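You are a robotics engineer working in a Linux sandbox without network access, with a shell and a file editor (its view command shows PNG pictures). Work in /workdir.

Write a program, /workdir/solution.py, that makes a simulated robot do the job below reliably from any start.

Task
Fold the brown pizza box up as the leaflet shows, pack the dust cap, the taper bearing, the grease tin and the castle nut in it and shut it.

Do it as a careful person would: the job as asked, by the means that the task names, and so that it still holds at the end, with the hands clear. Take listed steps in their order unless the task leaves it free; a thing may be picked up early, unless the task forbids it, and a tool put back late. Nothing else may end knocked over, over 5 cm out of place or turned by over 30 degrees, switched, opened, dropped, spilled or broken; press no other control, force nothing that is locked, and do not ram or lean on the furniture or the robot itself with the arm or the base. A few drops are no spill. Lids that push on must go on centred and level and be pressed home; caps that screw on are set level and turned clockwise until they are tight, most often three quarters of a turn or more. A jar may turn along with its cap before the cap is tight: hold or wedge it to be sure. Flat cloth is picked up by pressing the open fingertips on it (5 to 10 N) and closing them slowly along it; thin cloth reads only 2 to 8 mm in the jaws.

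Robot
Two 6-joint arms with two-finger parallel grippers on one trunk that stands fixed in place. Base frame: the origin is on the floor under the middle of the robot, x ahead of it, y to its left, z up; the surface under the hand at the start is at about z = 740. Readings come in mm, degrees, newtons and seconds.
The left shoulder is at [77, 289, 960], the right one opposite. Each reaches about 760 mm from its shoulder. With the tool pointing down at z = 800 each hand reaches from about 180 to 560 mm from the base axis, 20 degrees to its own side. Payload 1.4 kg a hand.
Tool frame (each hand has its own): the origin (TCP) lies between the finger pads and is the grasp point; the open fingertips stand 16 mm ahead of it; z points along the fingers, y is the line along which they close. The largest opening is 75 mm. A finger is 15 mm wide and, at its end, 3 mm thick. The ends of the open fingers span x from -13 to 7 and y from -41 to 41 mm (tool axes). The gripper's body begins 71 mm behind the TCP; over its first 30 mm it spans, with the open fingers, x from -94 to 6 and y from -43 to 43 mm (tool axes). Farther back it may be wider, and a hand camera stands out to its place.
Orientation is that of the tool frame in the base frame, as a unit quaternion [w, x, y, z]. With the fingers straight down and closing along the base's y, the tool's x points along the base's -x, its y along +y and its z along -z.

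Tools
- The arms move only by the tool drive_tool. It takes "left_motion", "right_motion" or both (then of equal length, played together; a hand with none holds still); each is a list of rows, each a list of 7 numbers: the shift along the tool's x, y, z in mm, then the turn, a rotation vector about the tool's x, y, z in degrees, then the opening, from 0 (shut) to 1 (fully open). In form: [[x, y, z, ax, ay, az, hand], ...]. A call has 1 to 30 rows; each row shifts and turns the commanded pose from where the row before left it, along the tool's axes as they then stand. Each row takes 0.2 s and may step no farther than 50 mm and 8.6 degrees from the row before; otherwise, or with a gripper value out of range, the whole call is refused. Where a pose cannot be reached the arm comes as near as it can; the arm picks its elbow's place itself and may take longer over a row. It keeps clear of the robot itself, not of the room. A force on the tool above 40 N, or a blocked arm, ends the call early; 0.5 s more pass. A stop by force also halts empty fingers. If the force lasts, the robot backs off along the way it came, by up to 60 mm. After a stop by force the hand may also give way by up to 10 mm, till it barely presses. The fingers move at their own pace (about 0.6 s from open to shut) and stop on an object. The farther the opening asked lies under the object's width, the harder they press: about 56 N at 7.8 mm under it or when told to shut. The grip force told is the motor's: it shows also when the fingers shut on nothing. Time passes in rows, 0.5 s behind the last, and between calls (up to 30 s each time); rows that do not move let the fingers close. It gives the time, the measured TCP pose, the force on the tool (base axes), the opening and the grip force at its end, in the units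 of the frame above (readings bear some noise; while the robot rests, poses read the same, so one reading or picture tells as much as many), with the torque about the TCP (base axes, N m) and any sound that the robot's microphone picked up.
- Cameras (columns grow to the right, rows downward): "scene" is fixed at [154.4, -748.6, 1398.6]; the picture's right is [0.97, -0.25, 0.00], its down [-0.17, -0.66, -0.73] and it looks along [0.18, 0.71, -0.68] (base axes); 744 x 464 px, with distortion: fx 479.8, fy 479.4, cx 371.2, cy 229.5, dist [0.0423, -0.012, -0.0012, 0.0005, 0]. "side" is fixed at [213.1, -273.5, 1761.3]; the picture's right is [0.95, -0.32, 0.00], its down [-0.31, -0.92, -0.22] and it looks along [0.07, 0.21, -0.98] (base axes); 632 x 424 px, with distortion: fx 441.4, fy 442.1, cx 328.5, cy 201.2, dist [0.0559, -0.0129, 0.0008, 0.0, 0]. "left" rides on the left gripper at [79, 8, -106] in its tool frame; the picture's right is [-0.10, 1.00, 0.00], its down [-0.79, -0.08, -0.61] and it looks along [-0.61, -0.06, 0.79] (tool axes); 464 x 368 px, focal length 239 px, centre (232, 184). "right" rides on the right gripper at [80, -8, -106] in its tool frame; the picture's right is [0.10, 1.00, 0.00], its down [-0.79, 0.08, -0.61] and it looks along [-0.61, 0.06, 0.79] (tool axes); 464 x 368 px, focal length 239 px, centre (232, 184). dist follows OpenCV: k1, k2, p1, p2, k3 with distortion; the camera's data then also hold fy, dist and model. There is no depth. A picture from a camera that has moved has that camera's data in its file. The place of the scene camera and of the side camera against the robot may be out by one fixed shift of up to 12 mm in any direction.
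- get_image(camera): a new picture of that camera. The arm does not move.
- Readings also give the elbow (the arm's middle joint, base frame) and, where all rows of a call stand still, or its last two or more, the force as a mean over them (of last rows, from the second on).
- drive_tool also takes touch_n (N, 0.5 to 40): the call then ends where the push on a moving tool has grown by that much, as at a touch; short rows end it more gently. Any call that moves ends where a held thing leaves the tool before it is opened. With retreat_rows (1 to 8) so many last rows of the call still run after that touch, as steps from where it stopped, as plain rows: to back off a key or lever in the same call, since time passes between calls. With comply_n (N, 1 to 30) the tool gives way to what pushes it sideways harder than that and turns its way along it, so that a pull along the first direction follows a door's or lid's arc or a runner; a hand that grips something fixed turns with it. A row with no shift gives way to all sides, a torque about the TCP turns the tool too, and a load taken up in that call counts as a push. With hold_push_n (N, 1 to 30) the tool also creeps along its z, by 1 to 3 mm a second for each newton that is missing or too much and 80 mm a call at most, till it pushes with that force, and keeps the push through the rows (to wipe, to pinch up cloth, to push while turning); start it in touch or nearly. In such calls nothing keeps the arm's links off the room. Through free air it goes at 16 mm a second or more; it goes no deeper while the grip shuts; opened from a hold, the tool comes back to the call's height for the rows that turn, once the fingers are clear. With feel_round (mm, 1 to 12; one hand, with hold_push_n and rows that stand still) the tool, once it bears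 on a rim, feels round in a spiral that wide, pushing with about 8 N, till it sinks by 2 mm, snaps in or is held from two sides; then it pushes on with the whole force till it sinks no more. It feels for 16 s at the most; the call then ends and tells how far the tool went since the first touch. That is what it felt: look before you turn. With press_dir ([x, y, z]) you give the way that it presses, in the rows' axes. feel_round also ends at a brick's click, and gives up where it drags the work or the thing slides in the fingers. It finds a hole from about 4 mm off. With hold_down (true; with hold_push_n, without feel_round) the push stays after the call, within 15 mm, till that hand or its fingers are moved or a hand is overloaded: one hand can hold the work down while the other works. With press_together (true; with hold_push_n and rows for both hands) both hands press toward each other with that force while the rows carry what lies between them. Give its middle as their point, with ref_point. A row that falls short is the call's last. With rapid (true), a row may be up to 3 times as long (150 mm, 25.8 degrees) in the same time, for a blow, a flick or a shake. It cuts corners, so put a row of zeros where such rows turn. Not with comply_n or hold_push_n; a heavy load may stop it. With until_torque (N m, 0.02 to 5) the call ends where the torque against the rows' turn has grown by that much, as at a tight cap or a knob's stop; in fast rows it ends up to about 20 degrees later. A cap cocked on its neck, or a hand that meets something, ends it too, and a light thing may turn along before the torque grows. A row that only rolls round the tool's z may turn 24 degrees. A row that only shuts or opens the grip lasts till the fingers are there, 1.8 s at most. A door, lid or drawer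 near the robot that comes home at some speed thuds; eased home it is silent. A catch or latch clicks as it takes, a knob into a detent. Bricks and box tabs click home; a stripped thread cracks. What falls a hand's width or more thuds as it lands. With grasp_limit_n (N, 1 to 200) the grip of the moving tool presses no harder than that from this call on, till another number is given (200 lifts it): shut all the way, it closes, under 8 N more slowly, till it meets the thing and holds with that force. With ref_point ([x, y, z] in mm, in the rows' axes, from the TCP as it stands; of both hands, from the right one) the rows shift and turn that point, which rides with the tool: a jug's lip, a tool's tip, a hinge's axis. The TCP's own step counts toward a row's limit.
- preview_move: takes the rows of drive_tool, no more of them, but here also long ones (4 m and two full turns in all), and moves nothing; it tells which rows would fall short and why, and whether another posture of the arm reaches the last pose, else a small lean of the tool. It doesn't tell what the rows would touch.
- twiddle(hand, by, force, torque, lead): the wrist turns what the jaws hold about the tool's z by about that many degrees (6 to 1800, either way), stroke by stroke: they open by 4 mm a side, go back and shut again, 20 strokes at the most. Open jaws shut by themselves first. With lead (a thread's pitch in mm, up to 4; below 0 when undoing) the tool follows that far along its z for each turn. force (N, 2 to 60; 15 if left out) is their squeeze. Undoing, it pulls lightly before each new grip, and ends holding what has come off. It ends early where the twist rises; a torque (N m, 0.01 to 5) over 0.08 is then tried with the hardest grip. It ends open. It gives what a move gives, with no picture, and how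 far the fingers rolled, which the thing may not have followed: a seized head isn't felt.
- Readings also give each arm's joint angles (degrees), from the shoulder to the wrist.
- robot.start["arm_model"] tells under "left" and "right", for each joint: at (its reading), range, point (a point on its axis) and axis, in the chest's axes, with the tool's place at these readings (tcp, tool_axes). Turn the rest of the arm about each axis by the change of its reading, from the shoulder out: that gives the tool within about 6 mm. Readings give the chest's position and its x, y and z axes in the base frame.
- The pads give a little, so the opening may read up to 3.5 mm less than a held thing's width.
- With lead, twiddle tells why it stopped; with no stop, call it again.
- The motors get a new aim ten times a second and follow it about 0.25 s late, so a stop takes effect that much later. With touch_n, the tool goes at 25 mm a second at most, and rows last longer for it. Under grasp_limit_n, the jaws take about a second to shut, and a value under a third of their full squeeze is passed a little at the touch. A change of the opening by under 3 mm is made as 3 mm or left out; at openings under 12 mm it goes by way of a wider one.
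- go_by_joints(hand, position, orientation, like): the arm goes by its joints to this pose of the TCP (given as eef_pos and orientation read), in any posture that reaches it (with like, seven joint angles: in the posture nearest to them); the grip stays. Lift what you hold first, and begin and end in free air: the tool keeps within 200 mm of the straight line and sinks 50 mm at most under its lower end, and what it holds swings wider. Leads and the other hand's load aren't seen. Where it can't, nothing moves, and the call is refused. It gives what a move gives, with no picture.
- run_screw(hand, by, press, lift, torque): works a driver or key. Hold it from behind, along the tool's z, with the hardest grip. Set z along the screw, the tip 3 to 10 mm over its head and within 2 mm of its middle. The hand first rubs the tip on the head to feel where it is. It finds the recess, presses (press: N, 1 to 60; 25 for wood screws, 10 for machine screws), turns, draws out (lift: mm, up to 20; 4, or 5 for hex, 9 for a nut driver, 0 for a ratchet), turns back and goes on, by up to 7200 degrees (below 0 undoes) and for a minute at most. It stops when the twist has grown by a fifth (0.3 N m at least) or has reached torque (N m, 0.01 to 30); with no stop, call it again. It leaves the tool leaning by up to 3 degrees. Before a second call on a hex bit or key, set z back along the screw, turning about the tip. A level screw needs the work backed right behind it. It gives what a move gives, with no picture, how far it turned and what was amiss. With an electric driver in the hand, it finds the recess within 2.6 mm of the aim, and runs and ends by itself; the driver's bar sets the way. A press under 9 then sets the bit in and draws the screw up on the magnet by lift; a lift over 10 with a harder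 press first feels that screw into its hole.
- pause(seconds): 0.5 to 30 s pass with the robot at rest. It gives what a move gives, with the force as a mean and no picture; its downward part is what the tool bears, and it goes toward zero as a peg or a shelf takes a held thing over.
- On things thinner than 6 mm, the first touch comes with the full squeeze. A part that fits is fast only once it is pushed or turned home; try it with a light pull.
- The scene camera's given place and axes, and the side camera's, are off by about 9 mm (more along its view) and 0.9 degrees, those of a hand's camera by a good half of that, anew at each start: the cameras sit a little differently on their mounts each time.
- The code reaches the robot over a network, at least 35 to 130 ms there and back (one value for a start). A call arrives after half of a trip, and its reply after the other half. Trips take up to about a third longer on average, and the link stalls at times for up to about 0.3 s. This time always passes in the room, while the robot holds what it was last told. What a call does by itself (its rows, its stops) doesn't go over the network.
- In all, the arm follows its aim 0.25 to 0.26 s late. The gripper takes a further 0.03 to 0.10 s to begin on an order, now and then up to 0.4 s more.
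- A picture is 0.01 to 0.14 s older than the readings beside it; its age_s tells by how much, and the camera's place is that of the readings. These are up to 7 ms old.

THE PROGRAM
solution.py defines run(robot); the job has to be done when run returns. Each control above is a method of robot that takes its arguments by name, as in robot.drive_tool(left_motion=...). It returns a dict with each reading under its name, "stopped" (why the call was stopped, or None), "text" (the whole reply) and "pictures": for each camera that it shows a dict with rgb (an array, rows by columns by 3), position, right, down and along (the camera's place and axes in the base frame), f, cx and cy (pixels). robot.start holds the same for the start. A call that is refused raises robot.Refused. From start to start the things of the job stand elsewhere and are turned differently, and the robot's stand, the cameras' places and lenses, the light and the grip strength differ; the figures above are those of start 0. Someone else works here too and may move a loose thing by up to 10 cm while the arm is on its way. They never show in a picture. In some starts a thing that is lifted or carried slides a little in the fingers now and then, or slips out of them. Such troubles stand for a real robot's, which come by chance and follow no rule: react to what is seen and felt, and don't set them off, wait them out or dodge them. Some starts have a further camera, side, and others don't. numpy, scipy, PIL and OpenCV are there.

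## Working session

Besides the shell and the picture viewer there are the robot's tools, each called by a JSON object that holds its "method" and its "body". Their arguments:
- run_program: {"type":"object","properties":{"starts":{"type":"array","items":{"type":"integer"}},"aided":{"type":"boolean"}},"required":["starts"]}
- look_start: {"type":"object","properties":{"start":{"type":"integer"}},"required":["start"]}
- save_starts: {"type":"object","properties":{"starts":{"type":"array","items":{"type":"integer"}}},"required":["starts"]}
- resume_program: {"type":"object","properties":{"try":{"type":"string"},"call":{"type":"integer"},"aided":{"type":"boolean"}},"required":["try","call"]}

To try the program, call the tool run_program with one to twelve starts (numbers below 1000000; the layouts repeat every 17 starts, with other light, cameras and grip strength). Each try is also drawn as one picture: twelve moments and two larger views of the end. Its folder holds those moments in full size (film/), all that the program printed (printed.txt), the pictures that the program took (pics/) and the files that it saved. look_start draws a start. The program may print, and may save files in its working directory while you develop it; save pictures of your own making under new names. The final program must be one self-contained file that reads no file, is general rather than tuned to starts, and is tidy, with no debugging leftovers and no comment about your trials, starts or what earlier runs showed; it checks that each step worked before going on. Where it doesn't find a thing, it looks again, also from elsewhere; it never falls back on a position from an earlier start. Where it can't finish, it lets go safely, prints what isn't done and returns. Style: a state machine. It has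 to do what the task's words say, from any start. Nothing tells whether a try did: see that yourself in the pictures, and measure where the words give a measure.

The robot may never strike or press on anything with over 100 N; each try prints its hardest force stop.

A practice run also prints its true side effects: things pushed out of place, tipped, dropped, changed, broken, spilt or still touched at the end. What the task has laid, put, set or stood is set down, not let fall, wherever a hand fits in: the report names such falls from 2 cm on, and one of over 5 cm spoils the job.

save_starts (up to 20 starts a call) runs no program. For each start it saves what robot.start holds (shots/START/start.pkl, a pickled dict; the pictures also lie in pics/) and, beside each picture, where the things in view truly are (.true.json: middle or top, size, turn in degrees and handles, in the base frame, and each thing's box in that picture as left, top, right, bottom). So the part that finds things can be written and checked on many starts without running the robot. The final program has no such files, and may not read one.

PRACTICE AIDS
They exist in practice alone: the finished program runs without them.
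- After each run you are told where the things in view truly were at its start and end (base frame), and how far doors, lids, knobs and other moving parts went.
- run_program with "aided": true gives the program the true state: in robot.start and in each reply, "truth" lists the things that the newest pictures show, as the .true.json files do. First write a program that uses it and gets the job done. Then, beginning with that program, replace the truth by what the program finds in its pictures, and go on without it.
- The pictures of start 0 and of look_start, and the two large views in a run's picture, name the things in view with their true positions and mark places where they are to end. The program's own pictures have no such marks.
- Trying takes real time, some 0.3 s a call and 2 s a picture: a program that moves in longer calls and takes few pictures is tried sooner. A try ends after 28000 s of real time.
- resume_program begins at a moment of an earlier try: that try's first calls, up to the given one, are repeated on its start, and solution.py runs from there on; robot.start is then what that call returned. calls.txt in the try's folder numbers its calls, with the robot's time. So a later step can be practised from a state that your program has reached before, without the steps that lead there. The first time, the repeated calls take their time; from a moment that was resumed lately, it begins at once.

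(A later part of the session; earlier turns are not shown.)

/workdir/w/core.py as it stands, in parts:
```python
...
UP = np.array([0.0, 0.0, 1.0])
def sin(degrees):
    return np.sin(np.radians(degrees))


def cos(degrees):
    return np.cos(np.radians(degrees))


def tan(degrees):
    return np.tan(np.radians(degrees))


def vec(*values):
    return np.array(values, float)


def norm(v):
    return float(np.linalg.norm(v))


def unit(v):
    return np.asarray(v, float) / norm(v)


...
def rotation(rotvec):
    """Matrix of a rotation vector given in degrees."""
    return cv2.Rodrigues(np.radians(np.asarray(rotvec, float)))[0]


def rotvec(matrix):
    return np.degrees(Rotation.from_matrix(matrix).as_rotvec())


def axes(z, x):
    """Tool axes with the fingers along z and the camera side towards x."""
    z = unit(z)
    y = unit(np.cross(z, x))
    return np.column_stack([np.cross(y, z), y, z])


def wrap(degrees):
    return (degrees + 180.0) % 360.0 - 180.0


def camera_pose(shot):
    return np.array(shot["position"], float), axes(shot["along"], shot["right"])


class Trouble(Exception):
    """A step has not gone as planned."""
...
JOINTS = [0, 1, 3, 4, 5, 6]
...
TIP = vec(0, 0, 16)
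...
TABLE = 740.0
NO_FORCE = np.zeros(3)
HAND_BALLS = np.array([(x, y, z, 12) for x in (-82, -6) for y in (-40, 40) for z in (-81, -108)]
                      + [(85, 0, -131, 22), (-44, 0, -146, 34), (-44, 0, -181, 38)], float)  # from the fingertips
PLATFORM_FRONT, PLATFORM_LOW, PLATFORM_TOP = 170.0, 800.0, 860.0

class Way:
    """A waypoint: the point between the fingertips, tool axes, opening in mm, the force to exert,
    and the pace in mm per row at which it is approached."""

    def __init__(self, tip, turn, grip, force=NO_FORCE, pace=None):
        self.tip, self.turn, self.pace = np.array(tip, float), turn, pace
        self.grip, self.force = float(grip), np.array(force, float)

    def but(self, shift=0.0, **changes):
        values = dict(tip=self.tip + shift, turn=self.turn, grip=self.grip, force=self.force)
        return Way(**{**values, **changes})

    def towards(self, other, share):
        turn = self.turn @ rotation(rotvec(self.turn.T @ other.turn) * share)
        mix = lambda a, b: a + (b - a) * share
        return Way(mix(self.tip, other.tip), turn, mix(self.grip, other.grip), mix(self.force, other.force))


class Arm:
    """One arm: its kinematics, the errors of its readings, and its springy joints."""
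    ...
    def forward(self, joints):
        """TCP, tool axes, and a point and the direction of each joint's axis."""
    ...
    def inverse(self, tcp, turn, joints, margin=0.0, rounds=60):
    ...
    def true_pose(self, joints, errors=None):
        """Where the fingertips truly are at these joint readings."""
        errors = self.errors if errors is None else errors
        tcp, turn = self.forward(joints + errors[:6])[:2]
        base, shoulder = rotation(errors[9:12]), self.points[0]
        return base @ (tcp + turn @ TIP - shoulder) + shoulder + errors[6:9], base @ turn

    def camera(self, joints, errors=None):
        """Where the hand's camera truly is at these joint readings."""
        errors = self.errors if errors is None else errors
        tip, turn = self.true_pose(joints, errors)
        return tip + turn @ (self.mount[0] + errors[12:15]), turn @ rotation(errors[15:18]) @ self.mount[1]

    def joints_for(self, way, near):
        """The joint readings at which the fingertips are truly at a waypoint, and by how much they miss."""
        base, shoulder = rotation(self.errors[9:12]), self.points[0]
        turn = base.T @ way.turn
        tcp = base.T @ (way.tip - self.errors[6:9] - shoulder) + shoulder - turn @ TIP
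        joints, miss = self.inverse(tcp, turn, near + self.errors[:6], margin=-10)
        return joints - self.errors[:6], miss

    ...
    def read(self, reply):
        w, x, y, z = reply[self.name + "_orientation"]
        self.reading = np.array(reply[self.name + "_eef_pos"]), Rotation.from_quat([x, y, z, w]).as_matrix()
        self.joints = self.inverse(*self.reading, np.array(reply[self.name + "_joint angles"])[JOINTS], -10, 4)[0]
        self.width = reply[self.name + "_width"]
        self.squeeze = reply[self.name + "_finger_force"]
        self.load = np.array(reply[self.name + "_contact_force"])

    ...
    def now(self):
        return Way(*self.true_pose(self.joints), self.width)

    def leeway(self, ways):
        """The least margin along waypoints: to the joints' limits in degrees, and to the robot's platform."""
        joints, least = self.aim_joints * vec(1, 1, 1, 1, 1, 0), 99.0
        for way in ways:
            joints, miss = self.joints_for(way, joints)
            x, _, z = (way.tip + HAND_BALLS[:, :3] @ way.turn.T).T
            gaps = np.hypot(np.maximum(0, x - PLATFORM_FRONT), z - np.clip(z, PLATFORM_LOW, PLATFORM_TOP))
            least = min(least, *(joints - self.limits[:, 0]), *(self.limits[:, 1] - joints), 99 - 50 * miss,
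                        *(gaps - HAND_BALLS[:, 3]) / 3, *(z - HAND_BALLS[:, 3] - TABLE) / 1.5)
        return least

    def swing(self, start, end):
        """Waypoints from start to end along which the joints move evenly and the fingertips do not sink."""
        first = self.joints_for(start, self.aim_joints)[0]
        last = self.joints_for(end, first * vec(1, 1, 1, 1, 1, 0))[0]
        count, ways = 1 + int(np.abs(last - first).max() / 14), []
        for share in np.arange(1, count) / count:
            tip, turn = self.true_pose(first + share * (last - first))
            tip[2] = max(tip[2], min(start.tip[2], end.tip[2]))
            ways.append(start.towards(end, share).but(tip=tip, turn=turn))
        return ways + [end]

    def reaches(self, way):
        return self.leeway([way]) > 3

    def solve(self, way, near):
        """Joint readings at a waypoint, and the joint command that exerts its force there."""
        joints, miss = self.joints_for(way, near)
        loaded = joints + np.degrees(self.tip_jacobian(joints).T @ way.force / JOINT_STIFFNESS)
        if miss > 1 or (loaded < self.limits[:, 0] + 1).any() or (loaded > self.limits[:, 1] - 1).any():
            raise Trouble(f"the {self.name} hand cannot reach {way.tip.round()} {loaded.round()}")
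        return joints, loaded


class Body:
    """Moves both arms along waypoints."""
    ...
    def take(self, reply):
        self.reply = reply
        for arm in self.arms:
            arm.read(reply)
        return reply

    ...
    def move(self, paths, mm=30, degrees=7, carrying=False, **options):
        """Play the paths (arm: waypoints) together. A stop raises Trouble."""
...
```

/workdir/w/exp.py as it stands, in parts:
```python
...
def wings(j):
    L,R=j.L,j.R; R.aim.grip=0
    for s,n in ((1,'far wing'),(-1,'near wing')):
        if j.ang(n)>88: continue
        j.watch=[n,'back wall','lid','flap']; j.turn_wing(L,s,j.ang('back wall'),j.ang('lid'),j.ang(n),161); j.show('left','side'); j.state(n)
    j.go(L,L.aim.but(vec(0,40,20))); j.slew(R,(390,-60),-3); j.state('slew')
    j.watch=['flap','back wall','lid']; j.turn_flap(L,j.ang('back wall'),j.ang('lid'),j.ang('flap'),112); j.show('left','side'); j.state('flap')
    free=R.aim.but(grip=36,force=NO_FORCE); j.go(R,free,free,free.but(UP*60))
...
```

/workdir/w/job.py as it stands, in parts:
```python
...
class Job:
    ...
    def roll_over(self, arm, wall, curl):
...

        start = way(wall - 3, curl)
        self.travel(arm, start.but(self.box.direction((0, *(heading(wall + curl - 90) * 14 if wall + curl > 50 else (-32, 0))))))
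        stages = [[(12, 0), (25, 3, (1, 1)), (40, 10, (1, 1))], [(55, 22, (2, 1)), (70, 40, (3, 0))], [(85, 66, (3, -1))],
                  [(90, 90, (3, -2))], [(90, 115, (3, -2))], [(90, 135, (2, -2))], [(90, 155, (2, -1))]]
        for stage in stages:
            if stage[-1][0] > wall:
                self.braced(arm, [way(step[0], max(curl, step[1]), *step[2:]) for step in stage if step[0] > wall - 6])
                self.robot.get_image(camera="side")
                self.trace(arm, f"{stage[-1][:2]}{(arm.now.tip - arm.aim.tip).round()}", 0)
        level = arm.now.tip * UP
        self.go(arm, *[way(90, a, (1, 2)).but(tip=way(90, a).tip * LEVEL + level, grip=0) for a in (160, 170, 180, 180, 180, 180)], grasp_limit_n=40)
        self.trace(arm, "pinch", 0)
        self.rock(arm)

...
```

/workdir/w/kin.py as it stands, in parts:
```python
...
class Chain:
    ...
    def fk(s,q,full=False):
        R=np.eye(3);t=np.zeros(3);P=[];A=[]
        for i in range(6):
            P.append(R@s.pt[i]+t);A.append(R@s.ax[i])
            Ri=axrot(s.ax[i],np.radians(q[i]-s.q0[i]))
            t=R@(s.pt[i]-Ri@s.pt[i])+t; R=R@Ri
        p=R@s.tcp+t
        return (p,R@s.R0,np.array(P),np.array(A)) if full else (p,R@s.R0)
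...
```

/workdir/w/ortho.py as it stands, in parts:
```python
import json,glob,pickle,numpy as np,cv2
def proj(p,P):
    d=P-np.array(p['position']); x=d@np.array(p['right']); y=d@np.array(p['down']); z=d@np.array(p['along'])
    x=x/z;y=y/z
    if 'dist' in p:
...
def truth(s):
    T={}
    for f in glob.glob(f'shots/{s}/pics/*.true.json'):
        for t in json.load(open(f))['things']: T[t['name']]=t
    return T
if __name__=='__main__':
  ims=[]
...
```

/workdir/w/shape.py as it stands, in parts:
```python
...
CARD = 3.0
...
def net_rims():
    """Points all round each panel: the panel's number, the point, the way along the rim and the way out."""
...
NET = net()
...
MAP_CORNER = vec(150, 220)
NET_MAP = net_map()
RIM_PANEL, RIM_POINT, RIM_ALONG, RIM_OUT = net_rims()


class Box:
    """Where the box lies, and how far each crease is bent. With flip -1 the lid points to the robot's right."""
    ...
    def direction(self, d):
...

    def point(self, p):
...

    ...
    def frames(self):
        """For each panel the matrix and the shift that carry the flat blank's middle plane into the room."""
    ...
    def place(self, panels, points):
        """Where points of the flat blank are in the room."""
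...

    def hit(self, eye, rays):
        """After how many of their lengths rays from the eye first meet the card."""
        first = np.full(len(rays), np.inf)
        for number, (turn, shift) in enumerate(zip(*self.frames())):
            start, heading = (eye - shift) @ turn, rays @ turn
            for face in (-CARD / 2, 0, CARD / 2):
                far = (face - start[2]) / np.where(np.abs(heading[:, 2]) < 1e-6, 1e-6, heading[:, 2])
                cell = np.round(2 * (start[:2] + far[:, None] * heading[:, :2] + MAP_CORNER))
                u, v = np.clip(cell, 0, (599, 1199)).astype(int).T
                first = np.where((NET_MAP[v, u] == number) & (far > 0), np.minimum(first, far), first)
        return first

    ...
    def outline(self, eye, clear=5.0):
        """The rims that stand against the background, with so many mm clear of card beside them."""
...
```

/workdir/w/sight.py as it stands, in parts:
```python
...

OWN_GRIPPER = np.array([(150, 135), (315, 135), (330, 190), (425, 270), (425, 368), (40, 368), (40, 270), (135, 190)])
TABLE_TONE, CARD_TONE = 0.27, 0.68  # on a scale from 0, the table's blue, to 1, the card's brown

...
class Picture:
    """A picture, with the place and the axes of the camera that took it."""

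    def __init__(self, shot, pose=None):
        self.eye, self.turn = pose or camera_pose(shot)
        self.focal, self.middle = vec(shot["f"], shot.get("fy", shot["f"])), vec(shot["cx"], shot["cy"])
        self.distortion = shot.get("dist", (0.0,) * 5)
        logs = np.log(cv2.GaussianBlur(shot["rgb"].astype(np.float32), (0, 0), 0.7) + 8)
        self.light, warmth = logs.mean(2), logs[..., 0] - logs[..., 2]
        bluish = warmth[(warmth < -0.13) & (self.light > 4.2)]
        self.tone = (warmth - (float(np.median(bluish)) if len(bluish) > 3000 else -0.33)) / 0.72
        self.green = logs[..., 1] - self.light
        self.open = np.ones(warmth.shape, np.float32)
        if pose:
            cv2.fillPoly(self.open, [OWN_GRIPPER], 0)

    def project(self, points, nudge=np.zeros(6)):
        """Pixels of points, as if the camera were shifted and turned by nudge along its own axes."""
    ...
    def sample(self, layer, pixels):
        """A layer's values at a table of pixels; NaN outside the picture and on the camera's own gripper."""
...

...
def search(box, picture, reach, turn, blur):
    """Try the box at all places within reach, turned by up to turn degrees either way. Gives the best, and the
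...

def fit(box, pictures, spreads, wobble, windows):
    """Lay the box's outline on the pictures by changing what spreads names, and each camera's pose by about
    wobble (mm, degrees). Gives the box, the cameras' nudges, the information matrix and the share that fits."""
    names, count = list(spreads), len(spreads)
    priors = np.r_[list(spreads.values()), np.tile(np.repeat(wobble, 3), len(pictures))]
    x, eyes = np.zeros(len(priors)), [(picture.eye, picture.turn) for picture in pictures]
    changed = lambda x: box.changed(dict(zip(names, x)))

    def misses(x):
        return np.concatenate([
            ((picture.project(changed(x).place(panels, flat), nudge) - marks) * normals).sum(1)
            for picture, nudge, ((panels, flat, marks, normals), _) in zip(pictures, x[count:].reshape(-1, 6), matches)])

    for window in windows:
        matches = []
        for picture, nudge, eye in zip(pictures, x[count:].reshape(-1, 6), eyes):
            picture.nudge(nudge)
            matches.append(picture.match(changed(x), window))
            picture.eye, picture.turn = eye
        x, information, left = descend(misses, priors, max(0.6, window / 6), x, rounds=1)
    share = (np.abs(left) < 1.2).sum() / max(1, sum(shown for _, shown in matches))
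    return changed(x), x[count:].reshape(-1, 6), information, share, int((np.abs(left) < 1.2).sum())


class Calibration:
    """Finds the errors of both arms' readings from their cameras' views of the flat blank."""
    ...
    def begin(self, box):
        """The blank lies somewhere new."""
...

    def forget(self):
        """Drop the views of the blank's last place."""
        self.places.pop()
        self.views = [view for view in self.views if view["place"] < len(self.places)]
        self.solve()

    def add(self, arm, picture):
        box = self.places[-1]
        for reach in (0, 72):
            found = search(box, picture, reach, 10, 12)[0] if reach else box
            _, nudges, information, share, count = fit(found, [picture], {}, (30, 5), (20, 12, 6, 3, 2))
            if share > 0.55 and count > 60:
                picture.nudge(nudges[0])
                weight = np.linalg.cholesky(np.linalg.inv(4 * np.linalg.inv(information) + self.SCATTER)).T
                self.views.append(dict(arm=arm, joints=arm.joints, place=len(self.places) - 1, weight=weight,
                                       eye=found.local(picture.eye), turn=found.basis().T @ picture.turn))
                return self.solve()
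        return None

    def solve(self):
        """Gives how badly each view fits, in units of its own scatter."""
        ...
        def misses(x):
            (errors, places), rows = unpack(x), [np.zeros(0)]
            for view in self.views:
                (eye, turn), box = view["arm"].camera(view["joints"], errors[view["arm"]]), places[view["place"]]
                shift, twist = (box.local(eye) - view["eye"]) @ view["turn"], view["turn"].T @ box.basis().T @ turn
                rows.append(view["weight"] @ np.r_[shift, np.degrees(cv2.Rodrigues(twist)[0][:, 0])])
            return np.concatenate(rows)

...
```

```bash
cd /workdir; cat w/kin.py | head -30; cat > /tmp/t3.py <<'EOF'
import sys,time; sys.path.insert(0,'/workdir/w')
from sight import *
import pickle
from kin import Chain
np.set_printoptions(precision=1,suppress=True,linewidth=200)
D=pickle.load(open('/workdir/runs/003_start7/cal.pkl','rb')); A={h:Arm(D['start'],h) for h in('left','right')}
st,cal=pickle.load(open('/workdir/w/cal7.pkl','rb')); V=pickle.load(open('/workdir/w/cal3.pkl','rb'))
for d,r in V[::8]:
    a=A[d['h']]; q=np.array(d['q']); j=a.inverse(*d['read'],q,-10,4)[0]
    print(a.forward(q)[0]-d['read'][0],Chain(D['start'],d['h']).fk(q)[0]-d['read'][0],j-q,a.camera(j,cal[d['h']])[0]-r[0]-[433.2,-52.7,740])
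print(st['left_eef_pos'],D['start']['left_eef_pos'])
EOF
python3 /tmp/t3.py
```

```text
import numpy as np
from scipy.spatial.transform import Rotation as Rot
def rv(v): return Rot.from_rotvec(v).as_matrix()
def rlog(R): return Rot.from_matrix(R).as_rotvec()
def rx(d): return rv([np.radians(d),0,0])
def ry(d): return rv([0,np.radians(d),0])
def rz(d): return rv([0,0,np.radians(d)])
def quat(q): return Rot.from_quat([q[1],q[2],q[3],q[0]]).as_matrix()
DOWN=np.diag([-1.,1,-1])
IDX=[0,1,3,4,5,6]
def axrot(a,t):
    K=np.array([[0,-a[2],a[1]],[a[2],0,-a[0]],[-a[1],a[0],0]])
    return np.eye(3)+np.sin(t)*K+(1-np.cos(t))*K@K
class Chain:
    def __init__(s,start,side):
        m=start['arm_model'][side]; o=np.array(start['chest position'])
        s.q0=np.array(m['at'])[IDX]; s.rng=np.array(m['range'])[IDX]
        s.pt=np.array(m['point'])[IDX]+o; a=np.array(m['axis'])[IDX]; s.ax=a/np.linalg.norm(a,axis=1)[:,None]
        s.tcp=np.array(m['tcp'])+o; u,_,vt=np.linalg.svd(np.array(m['tool_axes']).T); s.R0=u@vt
    def fk(s,q,full=False):
        R=np.eye(3);t=np.zeros(3);P=[];A=[]
        for i in range(6):
            P.append(R@s.pt[i]+t);A.append(R@s.ax[i])
            Ri=axrot(s.ax[i],np.radians(q[i]-s.q0[i]))
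            t=R@(s.pt[i]-Ri@s.pt[i])+t; R=R@Ri
        p=R@s.tcp+t
        return (p,R@s.R0,np.array(P),np.array(A)) if full else (p,R@s.R0)
    def ik(s,p,R,q=None,n=60):
        q=(s.q0 if q is None else np.array(q)).copy()
        for _ in range(n):
[-0.1 -0.4 -0.1] [-0.1 -0.4 -0.1] [-0.1 -0.   0.  -0.  -0.1 -0.1] [-0.3  0.8  2. ]
[ 0.3 -0.3  0.6] [ 0.3 -0.3  0.6] [ 0.  -0.   0.2 -0.1  0.1  0. ] [0.8 0.5 2.8]
[ 0.2 -0.1  0. ] [ 0.2 -0.1  0. ] [ 0.  -0.2  0.4 -0.3  0.  -0.1] [ 0.1 -0.6  2.2]
[-0.1 -0.2 -0.3] [-0.1 -0.2 -0.3] [ 0.  -0.  -0.1  0.   0.1 -0.1] [ 0.6 -0.3  1.3]
[ 0.2 -0.2  0.3] [ 0.2 -0.2  0.3] [ 0.   0.1 -0.1  0.1 -0.   0. ] [-0.4 -1.   0.8]
[-0.1 -0.2  0.2] [-0.1 -0.2  0.2] [ 0.   0.   0.  -0.1 -0.   0. ] [ 2.7 -1.4  0.5]
[262.9, 71.7, 1010.8] [262.9, 71.7, 1010.8]
```

```bash
cd /workdir
python3 - <<'EOF'
import sys; sys.path.insert(0,'w')
from ortho import *
for s in (0,2,7,8):
    T=truth(s); print({k:{a:b for a,b in t.items() if a not in('name','box')} for k,t in T.items() if 'pizza' not in k and 'leaf' in k})
import glob
print(sorted({k for s in range(17) for k in truth(s)}))
print({k:t['size'] for k,t in truth(7).items() if 'pizza' not in k})
EOF
python3 - <<'EOF'
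import cv2,pickle,numpy as np
D=pickle.load(open('/workdir/runs/003_start7/cal.pkl','rb'))
ims=[D['data'][k]['pic']['rgb'][...,::-1] for k in (2,1,0,26,25,24)]
print([D['data'][k]['width'] for k in (2,1,0,26,25,24)])
cv2.imwrite('/workdir/w/o.png',np.vstack([np.hstack(ims[:3]),np.hstack(ims[3:])]))
EOF
```

```text
{}
{}
{}
{}
['brown pizza box', 'brown pizza box back wall', 'brown pizza box front wall', 'brown pizza box inner wall', 'brown pizza box inside', 'brown pizza box left back ear', 'brown pizza box left front ear', 'brown pizza box left lid wing', 'brown pizza box left side', 'brown pizza box lid', 'brown pizza box lid flap', 'brown pizza box right back ear', 'brown pizza box right front ear', 'brown pizza box right lid wing', 'brown pizza box right side', 'brown pizza box wall top', 'castle nut', 'dust cap', 'grease tin', 'taper bearing']
{'dust cap': [52.0, 52.0, 19.0], 'taper bearing': [50.0, 50.0, 18.0], 'grease tin': [55.0, 55.0, 19.0], 'castle nut': [30.0, 35.0, 19.0]}
[0.0, 38.0, 75.0, 0.0, 38.0, 75.0]
```

```bash
cd /workdir; python3 - <<'EOF'
import pickle,sys,cv2,numpy as np
sys.path.insert(0,'w')
from sight import *
d=pickle.load(open('runs/063_start7/last.pkl','rb')); print([t for t in d['truth'] if 'leaf' in t['name']])
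D=pickle.load(open('/workdir/runs/003_start7/cal.pkl','rb')); st,cal=pickle.load(open('w/cal7.pkl','rb'))
ims=[]
for k in (2,1,0,26,25,24):
    e=D['data'][k]; a=Arm(st,e['h']); a.errors=cal[e['h']]; w=e['width']/2
    P=Picture(e['pic'],a.camera(a.joints)); tip,T=a.true_pose(a.joints); im=e['pic']['rgb'][...,::-1].copy()
    hulls=[[(x,s*(w+y),z) for x,y,z in((6,0,0),(6,3,0),(-5,0,0),(-5,3,0),(6,0,-30),(6,7,-30),(-32,0,-30),(-32,7,-30))] for s in(1,-1)]
    hulls+=[[(x,s*(w+y),z) for x,y,z in((6,0,-26),(6,6,-26),(-32,0,-30),(-32,7,-30),(6,0,-68),(6,24,-68),(-94,0,-71),(-94,24,-71))] for s in(1,-1)]
    hulls+=[[(x,y,z) for x in(-94,8) for y in(-48,48) for z in(-70,-110)]]
    for h in hulls: cv2.polylines(im,[cv2.convexHull(P.project(tip+np.array(h)@T.T).round().astype(np.int32))],True,(0,255,255),1)
    ims.append(im)
cv2.imwrite('/workdir/w/o.png',np.vstack([np.hstack(ims[:3]),np.hstack(ims[3:])]))
EOF
```

```text
[{'name': 'box leaflet', 'centre': [693.0, -141.0, 873.0], 'size': [420.0, 193.0, 265.0], 'yaw': -91.0, 'tilt': 0, 'foot_top_z': [740.0, 1005.0]}]
```

View /workdir/w/o.png

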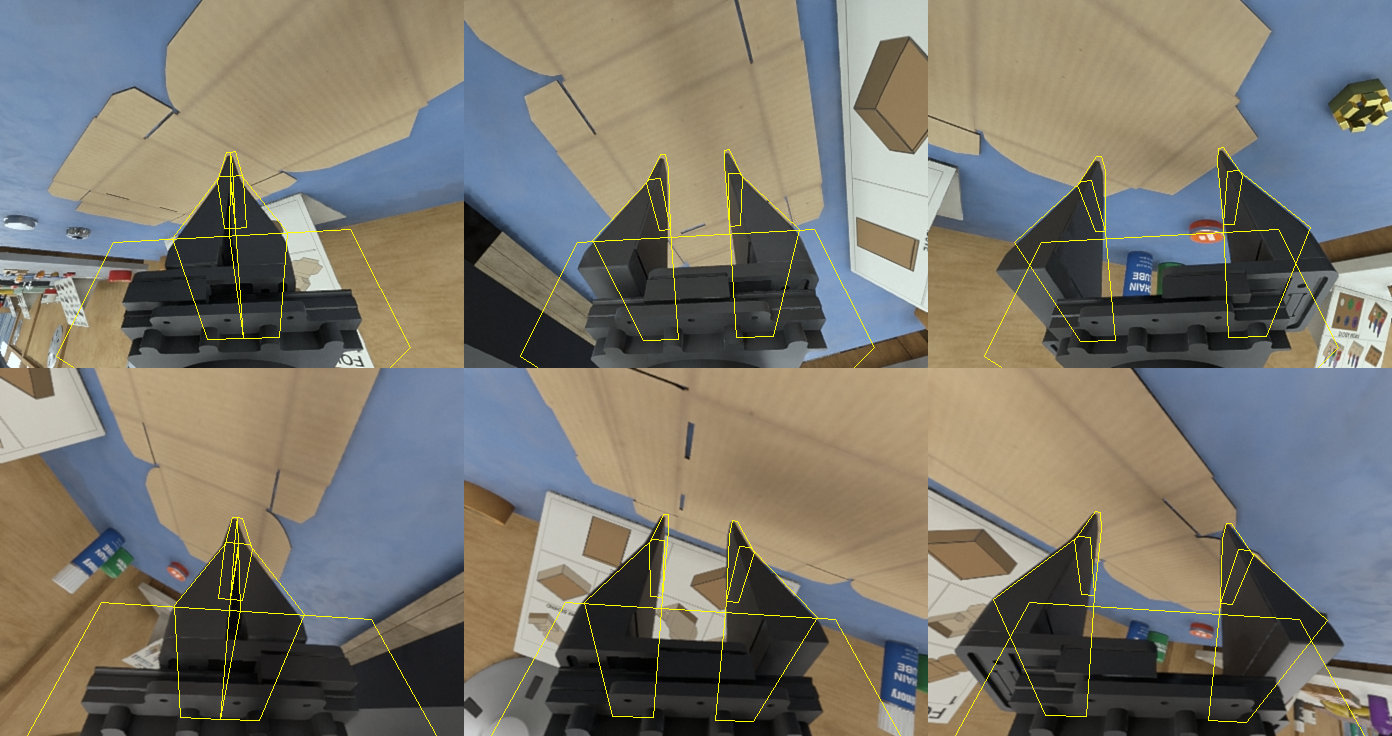

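```bash
cd /workdir; python3 - <<'EOF'
s=open('w/core.py').read()
s=s.replace('''from scipy.spatial.transform import Rotation
''','''from scipy.spatial import cKDTree
from scipy.spatial.transform import Rotation
''')
s=s.replace('''    return np.degrees(Rotation.from_matrix(matrix).as_rotvec())''','''    skew = vec(matrix[2, 1] - matrix[1, 2], matrix[0, 2] - matrix[2, 0], matrix[1, 0] - matrix[0, 1]) / 2
    if np.trace(matrix) < 0:
        return np.degrees(Rotation.from_matrix(matrix).as_rotvec())
    return skew * np.degrees(np.arctan2(norm(skew), (np.trace(matrix) - 1) / 2)) / max(norm(skew), 1e-12)''')
a=s.index('HAND_BALLS = '); b=s.index('class Way:')
s=s[:a]+'''PLATFORM_FRONT, PLATFORM_LOW, PLATFORM_TOP = 170.0, 800.0, 860.0  # the slab that the arms stand on

# Shapes in the tool's axes, from the fingertips; a ball is x, y, z and a radius. A finger's y counts from its pad.
FINGER_HULL = np.array([(6, 0, 0), (6, 3, 0), (-5, 0, 0), (-5, 3, 0), (6, 0, -74), (6, 28, -74), (-94, 0, -74), (-94, 24, -74)])
PALM_HULL = np.array([(x, y, z) for x in (-94, 2) for y in (-42, 42) for z in (-83, -110)])
FINGER_BALLS = np.array([(0, 1.5, -5, 6), (-6, 3, -20, 11), (-8, 8, -42, 13), (-34, 8, -48, 14), (-8, 12, -62, 14),
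                         (-44, 12, -64, 14), (-78, 12, -74, 14)])
HAND_BALLS = np.array([(x, y, z, 12) for x in (-82, -44, -6) for y in (-40, 0, 40) for z in (-81, -108)]
                      + [(85, 0, -131, 22), (40, 0, -136, 12), (-44, 0, -146, 34), (-44, 0, -181, 38)], float)


def both_fingers(shape, opening):
    shape = shape + np.eye(shape.shape[1])[1] * opening / 2
    return shape, shape * (1 - 2 * np.eye(shape.shape[1])[1])


'''+s[b:]
s=s.replace('''    def swing(self, start, end):''','''    def balls(self, way, near):
        """Balls that enclose the fingers, the hand and the forearm at a waypoint, and the joints there."""
        joints = self.joints_for(way, near)[0]
        tcp, turn, points, _ = self.forward(joints + self.errors[:6])
        forearm = (np.linspace(points[2], points[3], 6) - tcp) @ turn - TIP
        balls = np.vstack([*both_fingers(FINGER_BALLS, way.grip), HAND_BALLS, np.c_[forearm, np.full(6, 38)]])
        return np.c_[way.tip + balls[:, :3] @ way.turn.T, balls[:, 3]], joints

    def swing(self, start, end):''')
s=s.replace('''        count, ways = 1 + int(np.abs(last - first).max() / 14), []''','''        count, ways = 1 + int(max(np.abs(last - first).max() / 14, norm(end.tip - start.tip) / 30)), []''')
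s=s.replace('''raise Trouble(f"the {self.name} hand cannot reach {way.tip.round()} {loaded.round()}")''','''raise Trouble(f"the {self.name} hand cannot reach {way.tip.round()}")''')
open('w/core.py','w').write(s)

s=open('w/sight.py').read()
a=s.index('OWN_GRIPPER'); b=s.index('TABLE_TONE, CARD')
s=s[:a]+s[b:]
s=s.replace('''    def __init__(self, shot, pose=None):
        self.eye, self.turn = pose or camera_pose(shot)''','''    def __init__(self, shot, arm=None):
        self.eye, self.turn = arm.camera(arm.joints) if arm else camera_pose(shot)''')
s=s.replace('''        if pose:
            cv2.fillPoly(self.open, [OWN_GRIPPER], 0)
''','''        if arm:
            hand = arm.now
            for hull in (*both_fingers(FINGER_HULL, hand.grip), PALM_HULL):
                corners = cv2.convexHull(self.project(hand.tip + hull @ hand.turn.T).astype(np.int32))
                cv2.polylines(cv2.fillPoly(self.open, [corners], 0), [corners], True, 0, 15)
''')
s=s.replace("np.degrees(cv2.Rodrigues(twist)[0][:, 0])","rotvec(twist)")
open('w/sight.py','w').write(s)

s=open('w/shape.py').read()
s=s.replace('''RIM_PANEL, RIM_POINT, RIM_ALONG, RIM_OUT = net_rims()
''','''RIM_PANEL, RIM_POINT, RIM_ALONG, RIM_OUT = net_rims()
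FACE_CELLS = np.argwhere(NET_MAP[::20, ::20] >= 0) * 20
FACE_PANEL, FACE_POINT = NET_MAP[tuple(FACE_CELLS.T)], np.c_[FACE_CELLS[:, ::-1] / 2 - MAP_CORNER, 0 * FACE_CELLS[:, 0]]
''')
s=s.replace('''    def hit(self, eye, rays):''','''    def cloud(self):
        return self.place(np.r_[RIM_PANEL, FACE_PANEL], np.r_[RIM_POINT, FACE_POINT])

    def hit(self, eye, rays):''')
open('w/shape.py','w').write(s)
EOF
cat > w/room.py <<'EOF'
from sight import *

# ------------------------------------------------------- moving and looking


def leaflet_wall(ys, feet):
    """Points on the leaflet, which leans back from its foot."""
    return np.array([(foot + 0.33 * height, y, TABLE + height) for y, foot in zip(ys, feet) for height in range(0, 270, 12)])


class Worker:
    """Knows what is in the room, gets the hands about in it, and looks at it."""

    def __init__(self, robot):
        self.robot, self.body = robot, Body(robot)
        self.calibration = Calibration(self.body.arms)
        self.box, self.parts = None, []
        self.wall = leaflet_wall(np.arange(-700, 700, 12), np.full(120, 530))

    # ---- the box's frame
    def at(self, u, v, w=0.0):
        return self.box.point(vec(u, v, w))

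    def held(self, z, x):
        return axes(self.box.direction(z), self.box.direction(x))

    def leaning(self, side, lean, outward=(0, 0, 0), tilt=0.0):
        """Tool axes for a hand that leans to its camera's side, and tilts outward."""
        return self.held(-UP - vec(*side) * tan(lean) - vec(*outward) * tan(tilt) / cos(lean), side)

    # ---- moving
    def go(self, arm, *ways, **options):
        self.body.move({arm: list(ways)}, **options)

    def gap(self, arm, ways, box=True):
        """How near the hand comes, along waypoints, to the box, the leaflet, or the other hand."""
        other = next(a for a in self.body.arms if a is not arm)
        theirs, joints, least = other.balls(other.aim, other.aim_joints)[0], arm.aim_joints * vec(1, 1, 1, 1, 1, 0), 99.0
        things = cKDTree(np.vstack([self.wall, self.box.cloud()]) if self.box and box else self.wall)
        for way in ways:
            balls, joints = arm.balls(way, joints)
            apart = np.linalg.norm(balls[:, None, :3] - theirs[:, :3], axis=2) - theirs[:, 3] - 8
            least = min(least, (np.minimum(things.query(balls[:, :3])[0], apart.min(1)) - balls[:, 3]).min())
        return least

    def travel(self, arm, way, clear=70.0):
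        """Go up, across and down to a waypoint, as low as is safe, if need be by way of the hand's resting place."""
        start, best = arm.aim.but(force=NO_FORCE), (-np.inf, [])
        for stops in ([], [self.rest(arm)]):
            for more_up, more_down in ((0, 0), (40, 40), (90, 0), (0, 90), (90, 90), (150, 150)):
                lifted = start.but(UP * max(0.0, TABLE + clear + more_up - start.tip[2]))
                above = way.but(UP * max(0.0, TABLE + clear + more_down - way.tip[2]))
                legs = [lifted, *stops, above]
                path = [lifted, *[step for a, b in zip(legs, legs[1:]) for step in arm.swing(a, b)]]
                safety = min(3 * arm.leeway(path), self.gap(arm, path[1:-1]), 12.0)
                if safety > best[0]:
                    best = safety, path
                if safety == 12.0:
                    break
            if best[0] > 6:
                break
        if best[0] < 0:
            raise Trouble(f"the {arm.name} hand finds no free way to {way.tip.round()}")
        near = way.but(UP * min(best[1][-1].tip[2] - way.tip[2], 12.0))
        self.go(arm, *best[1], near, way.but(pace=4))

    def rest(self, arm):
        side = 1 if arm.name == "left" else -1
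        return Way(vec(290, side * 330, TABLE + 190), axes(-UP, vec(-1, 0.5 * side, 0)), arm.aim.grip)

    def park(self, arm):
        self.travel(arm, self.rest(arm).but(grip=0))

    # ---- looking
    def picture(self, camera):
        """A new picture from a hand's camera, or from a fixed one given by its name."""
        arm = None if isinstance(camera, str) else camera
        name = arm.name if arm else camera
        return Picture(self.body.take(self.robot.get_image(camera=name))["pictures"][name], arm)

    def sighting(self, arm, eye, target, side):
        """The waypoint at which the hand's camera is at eye, on this side of the hand, and faces target."""
        sight, side = unit(target - eye), unit(side)
        outward = unit(side - sight * (side @ sight))
        turn = axes(sight * cos(26) + outward * sin(26), outward)
        return Way(eye - turn @ arm.mount[0], turn, 0)

    def find_blank(self):
        """Search all pictures for the flat blank, whichever way its lid points."""
        cameras = [name for name in ("scene", "side") if name in self.robot.start["pictures"]]
        pictures = [self.picture(camera) for camera in (*cameras, *self.body.arms)]
        box, score = max((search(Box(410, 0, 0, flip), picture, 240, 90, 20) for flip in (1, -1) for picture in pictures),
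                         key=lambda found: found[1])
        if score < 0.4:
            raise Trouble("the blank is not to be seen")
        return box

    def varied_views(self, arm, count, margin):
        """Poses as varied as those of the work, from which the hand's camera sees much of the blank."""
        side, chance, ways = 1 if arm.name == "left" else -1, np.random.default_rng(len(self.calibration.views)), []
        lens = Picture(self.robot.start["pictures"][arm.name], arm)
        for _ in range(4000):
            tip = vec(chance.uniform(260, 460), side * chance.uniform(-90, 300), TABLE + chance.uniform(50 + margin, 200))
            heading = side * chance.uniform(-45, 110)
            way = Way(tip, axes(vec(*chance.uniform(-0.7, 0.7, 2), -1), vec(-cos(heading), sin(heading), 0)), 0)
            lens.eye, lens.turn = way.tip + way.turn @ arm.mount[0], way.turn @ arm.mount[1]
            points = self.box.outline(lens.eye)[2]
            shown = np.isfinite(lens.sample(lens.tone, lens.project(points)[None]))[0]
            if shown.sum() > 130 and 3 * arm.leeway([way]) > margin and self.gap(arm, [way]) > margin:
                ways.append(way)
                if len(ways) == count:
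                    break
        return sorted(ways, key=lambda way: way.turn[1, 0] * side)

    def calibrate(self, count, margin):
        """Show each camera the flat blank from several poses; the first arm looks again last, in case the blank was
        moved meanwhile. Tells whether the views agree."""
        first, second = self.body.arms
        self.calibration.begin(self.box)
        added = []
        for arm, views in ((first, count - 2), (second, count), (first, 2)):
            for way in self.varied_views(arm, views, margin):
                self.travel(arm, way)
                added.append(self.calibration.add(arm, self.picture(arm)))
                self.box = self.calibration.places[-1]
                for each in self.body.arms:
                    each.aim = Way(*each.true_pose(each.aim_joints), each.aim.grip)
            self.park(arm)
        good = self.calibration.solve()[len(self.calibration.views) - sum(added):] < 3
        agreed = good.sum() >= max(1.4 * count, 0.85 * len(good)) and any(added[-2:]) and good[-1]
        if not agreed:
            self.calibration.forget()
        return agreed

    def survey_views(self, arm):
        side = 1 if arm.name == "left" else -1
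        return [self.sighting(arm, vec(x, side * y, TABLE + high), vec(to_x, side * to_y, TABLE), vec(-1, side * heading, 0))
                for x, y, high, to_x, to_y, heading in ((190, 360, 390, 330, 400, -0.2), (270, 330, 370, 550, 420, -0.3),
                                                        (260, 160, 370, 520, 110, 0.2), (180, 150, 390, 310, 110, 0.2))]
EOF
python3 - <<'EOF'
s=open('/workdir/w/sight.py').read()
s=s.replace('''                return self.solve()
        return None''','''                self.solve()
                return True
        return False''')
open('/workdir/w/sight.py','w').write(s)
EOF
cat > w/dev.py <<'EOF'
"""development harness: records pictures with truth, prints states"""
import pickle, os, traceback, time
from sight import *
np.set_printoptions(precision=1,suppress=True,linewidth=200)
TRUTH={'near':'left side','far':'right side','near wing':'left lid wing','far wing':'right lid wing','flap':'lid flap','near front ear':'left front ear','far front ear':'right front ear','near back ear':'left back ear','far back ear':'right back ear','front':'front wall','top':'wall top','inner':'inner wall','back':'back wall','lid':'lid'}
SHORT={'near':'N','far':'F','near wing':'nw','far wing':'fw','flap':'fl','near front ear':'nf','far front ear':'ff','near back ear':'nb','far back ear':'fb','front':'W','top':'T','inner':'I','back':'B','lid':'L'}
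def true_box(K,wall):
    b=K['']; flip=-1 if abs(b['yaw'])>90 else 1; A={}
    for n,t in TRUTH.items():
        if flip<0: t=t.replace('left','X').replace('right','left').replace('X','right')
        A[n]=K.get(t,{}).get('now',0)
    A['back']=wall
    return Box(*b['centre'][:2],wrap(b['yaw']+90*(1-flip)),flip,A)
class Spy:
    def __init__(s,r): s.r=r; s.start=r.start; s.K={}; s.n=0; s.wall=0; s.upd(r.start); s.Refused=r.Refused; s.shots=[]; s.tag=''; s.job=None
    def upd(s,r):
        new={t['name'].replace('brown pizza box','').strip():t for t in r.get('truth',[])}; s.K.update(new); s.fresh=set(new)
        if '' in new:
            b=new['']; loc=lambda p:rotation(-UP*b['yaw'])@(np.array(p)-b['centre'])
            lid=s.K.get('lid',{}).get('now',0); x=vec(51+168*cos(lid),168*sin(lid))
            if 'back wall' in new: s.wall=new['back wall']['now']
            elif 'pivot' in new.get('lid',{}): p=loc(new['lid']['pivot']); s.wall=float(np.degrees(np.arctan2(p[2],p[1]-89)))
            elif 'pivot' in new.get('lid flap',{}): p=loc(new['lid flap']['pivot']); s.wall=float(np.degrees(np.arctan2(p[2],p[1]-89)-np.arctan2(x[1],x[0])))
    def truth(s): return true_box(s.K,s.wall) if '' in s.K else None
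    def __getattr__(s,k):
        def f(**kw):
            r=getattr(s.r,k)(**kw); s.n+=1; s.upd(r)
            if k=='get_image' and 'pictures' in r:
                c=kw['camera']; s.shots.append(dict(n=s.n,tag=s.tag,cam=c,shot=r['pictures'][c],reply={a:b for a,b in r.items() if a not in('pictures','text','truth')},K=dict(s.K),wall=s.wall,errors={a.name:a.errors for a in s.job.body.arms},box=s.job.box and (*s.job.box.centre[:2],s.job.box.yaw,s.job.box.flip,dict(s.job.box.angles))))
            for l in r['text'].split('\n'):
                if any(w in l for w in('sound','click','heard','leant','thud')): print('  >',l[:100])
            return r
        return f
def harness(cls):
    def deco(fn):
        def run(robot):
            spy=Spy(robot); j=cls(spy); spy.job=j
            try: fn(j)
            except Exception as e: print('\nERR',repr(e)[:300],[(f.name,f.lineno) for f in traceback.extract_tb(e.__traceback__)][1:])
            pickle.dump(dict(start=robot.start,shots=spy.shots),open('shots.pkl','wb'))
        return run
    return deco
def load(run):
    import glob
    return pickle.load(open(glob.glob(f'/workdir/runs/{run:03d}_*/shots.pkl')[0],'rb'))
def picture(D,e,errors=None):
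    if e['cam'] in('scene','side'): return Picture(e['shot'])
    a=Arm(D['start'],e['cam']); a.errors=(errors or e['errors'])[e['cam']]; a.read(e['reply']); return Picture(e['shot'],a)
EOF
cat > w/dry.py <<'EOF'
"""dry run of solution.py with a synthetic world: python3 w/dry.py START"""
import sys,pickle,runpy,os; sys.path.insert(0,'/workdir/w')
from sight import *
from ortho import truth
import dev
S=int(sys.argv[1])
class Fake:
    Refused=RuntimeError
    def __init__(s):
        s.start=pickle.load(open(f'/workdir/shots/{S}/start.pkl','rb')); s.start['truth']=list(truth(S).values()); s.arms={h:Arm(s.start,h) for h in('left','right')}
        K={t['name'].replace('brown pizza box','').strip():t for t in s.start['truth']}; s.box=dev.true_box(K,0); s.t=0
    def reply(s):
        r=dict(text='',stopped=None,truth=[],time=s.t)
        for h,a in s.arms.items():
            x,y,z,w=Rotation.from_matrix(a.command[1]).as_quat(); q=np.zeros(7); q[JOINTS]=a.aim_joints
            r.update({h+'_eef_pos':a.command[0],h+'_orientation':[w,x,y,z],h+'_joint angles':q,h+'_width':a.width,h+'_finger_force':0,h+'_contact_force':[0,0,0]})
        return r
    def drive_tool(s,**k):
        for h,a in s.arms.items():
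            for r in k.get(h+'_motion',[]):
                p,T=a.command; a.command=p+T@r[:3],T@rotation(r[3:6]); a.width=75*r[6]; a.aim_joints=a.inverse(*a.command,a.aim_joints)[0]
        s.t+=.5+.2*max(len(k.get(h+'_motion',[])) for h in s.arms)
        return s.reply()
    def pause(s,**k): return s.reply()
    def get_image(s,camera):
        p=dict(s.start['pictures'][camera])
        if camera in s.arms:
            a=s.arms[camera]; c,R=a.camera(a.aim_joints); p.update(position=c,right=R[:,0],down=R[:,1],along=R[:,2])
        p.pop('dist',None); P=Picture(p); h,w=P.tone.shape; im=np.zeros((h*2,w*2,3),np.uint8)+np.uint8([105,125,155])
        cloud=s.box.frames()
        for i,n in enumerate(NET):
            o=np.c_[n[4],np.zeros(len(n[4]))]; o=np.vstack([np.linspace(a,b,12) for a,b in zip(o,np.roll(o,-1,0))])
            for f in(-1.5,1.5): cv2.fillPoly(im,[((P.project((o+f*UP)@cloud[0][i].T+cloud[1][i])*2+.5)*8).astype(np.int32)],(185,155,120),shift=3)
        p['rgb']=cv2.resize(im,(w,h),interpolation=cv2.INTER_AREA)
        return s.reply()|{'pictures':{camera:p}}
os.chdir('/tmp'); f=Fake(); runpy.run_path('/workdir/solution.py')['run'](f); print('time',round(f.t))
EOF
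cat > solution.py <<'EOF'
import sys; sys.path.insert(0,'/workdir/w')
from room import *
from dev import *
@harness(Worker)
def run(j):
    t=time.process_time()
    for a in j.body.arms: j.park(a)
    j.robot.tag='find'; j.box=j.find_blank(); T=j.robot.truth(); print('found',j.box.centre-T.centre,round(j.box.yaw-T.yaw),j.box.flip*T.flip)
    j.robot.tag='cal'; ok=j.calibrate(14,35); print(ok,len(j.calibration.views),j.calibration.solve().max().round(1),j.box.centre-T.centre,round(j.box.yaw-T.yaw,1))
    j.robot.tag='survey'
    for a in j.body.arms:
        print(a.errors)
        for w in j.survey_views(a): j.travel(a,w); j.picture(a)
        side=(0,1 if a.name=='left' else -1,0); p=j.at(0,0,3); p=min([j.at(0,v,3) for v in(-60,0,60,120,180)],key=lambda p:norm(p-a.points[0]))
        for lean in (0,39):
            w=Way(p,axes(-UP-vec(*side)*tan(lean),vec(*side)-vec(.4,0,0)*(lean==0)),0); w=w.but(UP*5.5*sin(lean))
            if not a.reaches(w): continue
            j.travel(a,w.but(UP*14)); z=[]
            for h,f in((8,0),(3,0),(0,0),(0,3),(0,6),(0,12)): j.go(a,w.but(UP*h,force=-f*UP),mm=3); z.append(f'{a.now.tip[2]-w.tip[2]:.1f}/{a.load[2]:.0f}')
            print('touch',lean,*z); j.go(a,w.but(UP*20))
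        j.park(a)
    j.picture('scene'); print('cpu',round(time.process_time()-t))
EOF
for s in 7 3 9; do python3 w/dry.py $s; done 2>&1 | cut -c1-250
```

```text
Traceback (most recent call last):
  File "/workdir/w/dry.py", line 36, in <module>
    os.chdir('/tmp'); f=Fake(); runpy.run_path('/workdir/solution.py')['run'](f); print('time',round(f.t))
                        ~~~~^^
  File "/workdir/w/dry.py", line 11, in __init__
    K={t['name'].replace('brown pizza box','').strip():t for t in s.start['truth']}; s.box=dev.true_box(K,0); s.t=0
                                                                                           ~~~~~~~~~~~~^^^^^
  File "/workdir/w/dev.py", line 8, in true_box
    b=K['']; flip=-1 if abs(b['yaw'])>90 else 1; A={}
      ~^^^^
KeyError: ''
Traceback (most recent call last):
  File "/workdir/w/dry.py", line 36, in <module>
    os.chdir('/tmp'); f=Fake(); runpy.run_path('/workdir/solution.py')['run'](f); print('time',round(f.t))
                        ~~~~^^
  File "/workdir/w/dry.py", line 11, in __init__
    K={t['name'].replace('brown pizza box','').strip():t for t in s.start['truth']}; s.box=dev.true_box(K,0); s.t=0
                                                                                           ~~~~~~~~~~~~^^^^^
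  File "/workdir/w/dev.py", line 8, in true_box
    b=K['']; flip=-1 if abs(b['yaw'])>90 else 1; A={}
      ~^^^^
KeyError: ''
Traceback (most recent call last):
  File "/workdir/w/dry.py", line 36, in <module>
    os.chdir('/tmp'); f=Fake(); runpy.run_path('/workdir/solution.py')['run'](f); print('time',round(f.t))
                        ~~~~^^
  File "/workdir/w/dry.py", line 11, in __init__
    K={t['name'].replace('brown pizza box','').strip():t for t in s.start['truth']}; s.box=dev.true_box(K,0); s.t=0
                                                                                           ~~~~~~~~~~~~^^^^^
  File "/workdir/w/dev.py", line 8, in true_box
    b=K['']; flip=-1 if abs(b['yaw'])>90 else 1; A={}
      ~^^^^
KeyError: ''
```

```bash
cd /workdir; sed -i "s#glob.glob(f'shots/#glob.glob(f'/workdir/shots/#" w/ortho.py; for s in 7 3 9; do python3 w/dry.py $s; done 2>&1 | cut -c1-250
```

```text
found [-3. -7.  0.] 0 1
True 28 0.3 [-1.  -0.2  0. ] 0.0
[ 0.  -0.1  0.1 -0.1 -0.   0.1 -0.1 -0.3  0.3  0.1  0.1 -0.  -0.5 -0.1  0.1 -0.   0.1 -0. ]

ERR Trouble('the left hand cannot reach [ 256.  370. 1000.]') [('run', 13), ('travel', 65), ('go', 33), ('move', 290), ('plan', 273), ('solve', 241)]
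time 115
found [ 0. -3.  0.] -1 1
True 28 0.4 [-0.9  0.1  0. ] 0.0
[-0.  -0.2  0.1  0.  -0.1  0.   0.1 -0.3 -0.2  0.   0.1  0.  -0.4 -0.   0.1 -0.   0.  -0. ]

ERR Trouble('the left hand cannot reach [ 256.  368. 1000.]') [('run', 13), ('travel', 65), ('go', 33), ('move', 290), ('plan', 273), ('solve', 241)]
time 114
found [4. 8. 0.] -1 1
True 28 0.3 [-0.6 -0.4  0. ] 0.0
[ 0.  -0.1  0.1 -0.1 -0.   0.  -0.3 -0.4 -0.1  0.   0.  -0.  -0.4 -0.   0.2 -0.   0.1 -0. ]

ERR Trouble('the left hand cannot reach [ 258.  369. 1000.]') [('run', 13), ('travel', 65), ('go', 33), ('move', 290), ('plan', 273), ('solve', 241)]
time 110
```

```bash
cd /workdir; python3 - <<'EOF'
s=open('w/room.py').read()
s=s.replace('''        return Way(eye - turn @ arm.mount[0], turn, 0)
''','''        ways = [Way(eye + nearer * sight - turn @ arm.mount[0], turn, 0) for nearer in range(0, 120, 15)]
        return next((way for way in ways if arm.reaches(way)), ways[0])
''')
s=s.replace('''and faces target."""''','''and faces target;
        nearer to it if the arm does not reach so high."""''')
open('w/room.py','w').write(s)
s=open('w/core.py').read()
s=s.replace("*(joints - self.limits[:, 0]), *(self.limits[:, 1] - joints), 99 - 50 * miss,","*(joints - self.limits[:, 0] - 2), *(self.limits[:, 1] - joints - 2), 99 - 100 * miss,")
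open('w/core.py','w').write(s)
EOF
for s in 7 3 9 10; do python3 w/dry.py $s; done 2>&1 | cut -c1-250
```

```text
found [-3. -7.  0.] 0 1
True 28 0.3 [-1.  -0.2  0. ] 0.0
[ 0.  -0.1  0.1 -0.1 -0.   0.1 -0.1 -0.3  0.3  0.1  0.1 -0.  -0.5 -0.1  0.1 -0.   0.1 -0. ]
touch 0 8.0/0 3.0/0 0.0/0 -1.9/0 -3.9/0 -7.7/0
touch 39 8.0/0 3.0/0 0.0/0 -3.1/0 -6.1/0 -11.9/0
[ 0.  -0.1  0.2 -0.1 -0.   0.   0.1  0.3  0.5 -0.1  0.2  0.  -0.1  0.  -0.   0.  -0.  -0. ]
touch 0 8.0/0 3.0/0 0.0/0 -2.0/0 -3.9/0 -7.9/0
touch 39 8.0/0 3.0/0 0.0/0 -3.1/0 -6.2/0 -12.2/0
cpu 16
time 181
found [ 0. -3.  0.] -1 1
True 28 0.4 [-0.9  0.1  0. ] 0.0
[-0.  -0.2  0.2 -0.  -0.1  0.   0.1 -0.3  0.1  0.   0.1  0.  -0.3  0.   0.  -0.   0.  -0. ]
touch 0 8.0/0 3.0/0 0.0/0 -2.4/0 -4.8/0 -9.5/0
touch 39 8.0/0 3.0/0 0.0/0 -3.6/0 -7.2/0 -14.1/0
[ 0.   0.   0.  -0.  -0.  -0.  -0.1  0.3  0.7 -0.   0.1  0.  -0.3  0.1  0.   0.   0.  -0. ]
touch 39 8.0/0 3.0/0 0.0/0 -4.1/0 -8.0/0 -15.8/0
cpu 18
time 166
found [4. 8. 0.] -1 1
True 28 0.3 [-0.6 -0.4  0. ] 0.0
[ 0.  -0.1  0.1 -0.1 -0.   0.  -0.3 -0.4 -0.1  0.   0.  -0.  -0.5 -0.1  0.1 -0.   0.1 -0. ]
touch 0 8.0/0 3.0/0 0.0/0 -1.1/0 -2.2/0 -4.3/0
touch 39 8.0/0 3.0/0 0.0/0 -2.0/0 -4.0/0 -7.9/0
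[ 0.  -0.2  0.3 -0.1 -0.   0.   0.3  0.4  0.3 -0.1  0.1  0.  -0.4 -0.1 -0.1  0.   0.   0. ]
touch 0 8.0/0 3.0/0 0.0/0 -2.1/0 -4.2/0 -8.3/0
touch 39 8.0/0 3.0/0 0.0/0 -3.6/0 -7.1/0 -13.8/0
cpu 19
time 178
found [0. 5. 0.] 2 1
True 28 0.3 [-0.3 -0.   0. ] -0.0
[ 0.  -0.1  0.1 -0.  -0.  -0.  -0.3 -0.4 -0.4  0.  -0.1 -0.  -0.5  0.1  0.1  0.   0.1 -0. ]
touch 0 8.0/0 3.0/0 0.0/0 -0.7/0 -1.5/0 -2.9/0
touch 39 8.0/0 3.0/0 0.0/0 -1.9/0 -3.7/0 -7.2/0
[-0.  -0.2  0.3 -0.2 -0.1 -0.   0.3  0.4  0.2 -0.1  0.1 -0.  -0.6  0.   0.1  0.   0.  -0. ]
touch 0 8.0/0 3.0/0 0.0/0 -1.4/0 -2.8/0 -5.6/0
touch 39 8.0/0 3.0/0 0.0/0 -2.8/0 -5.5/0 -10.8/0
cpu 18
time 161
```

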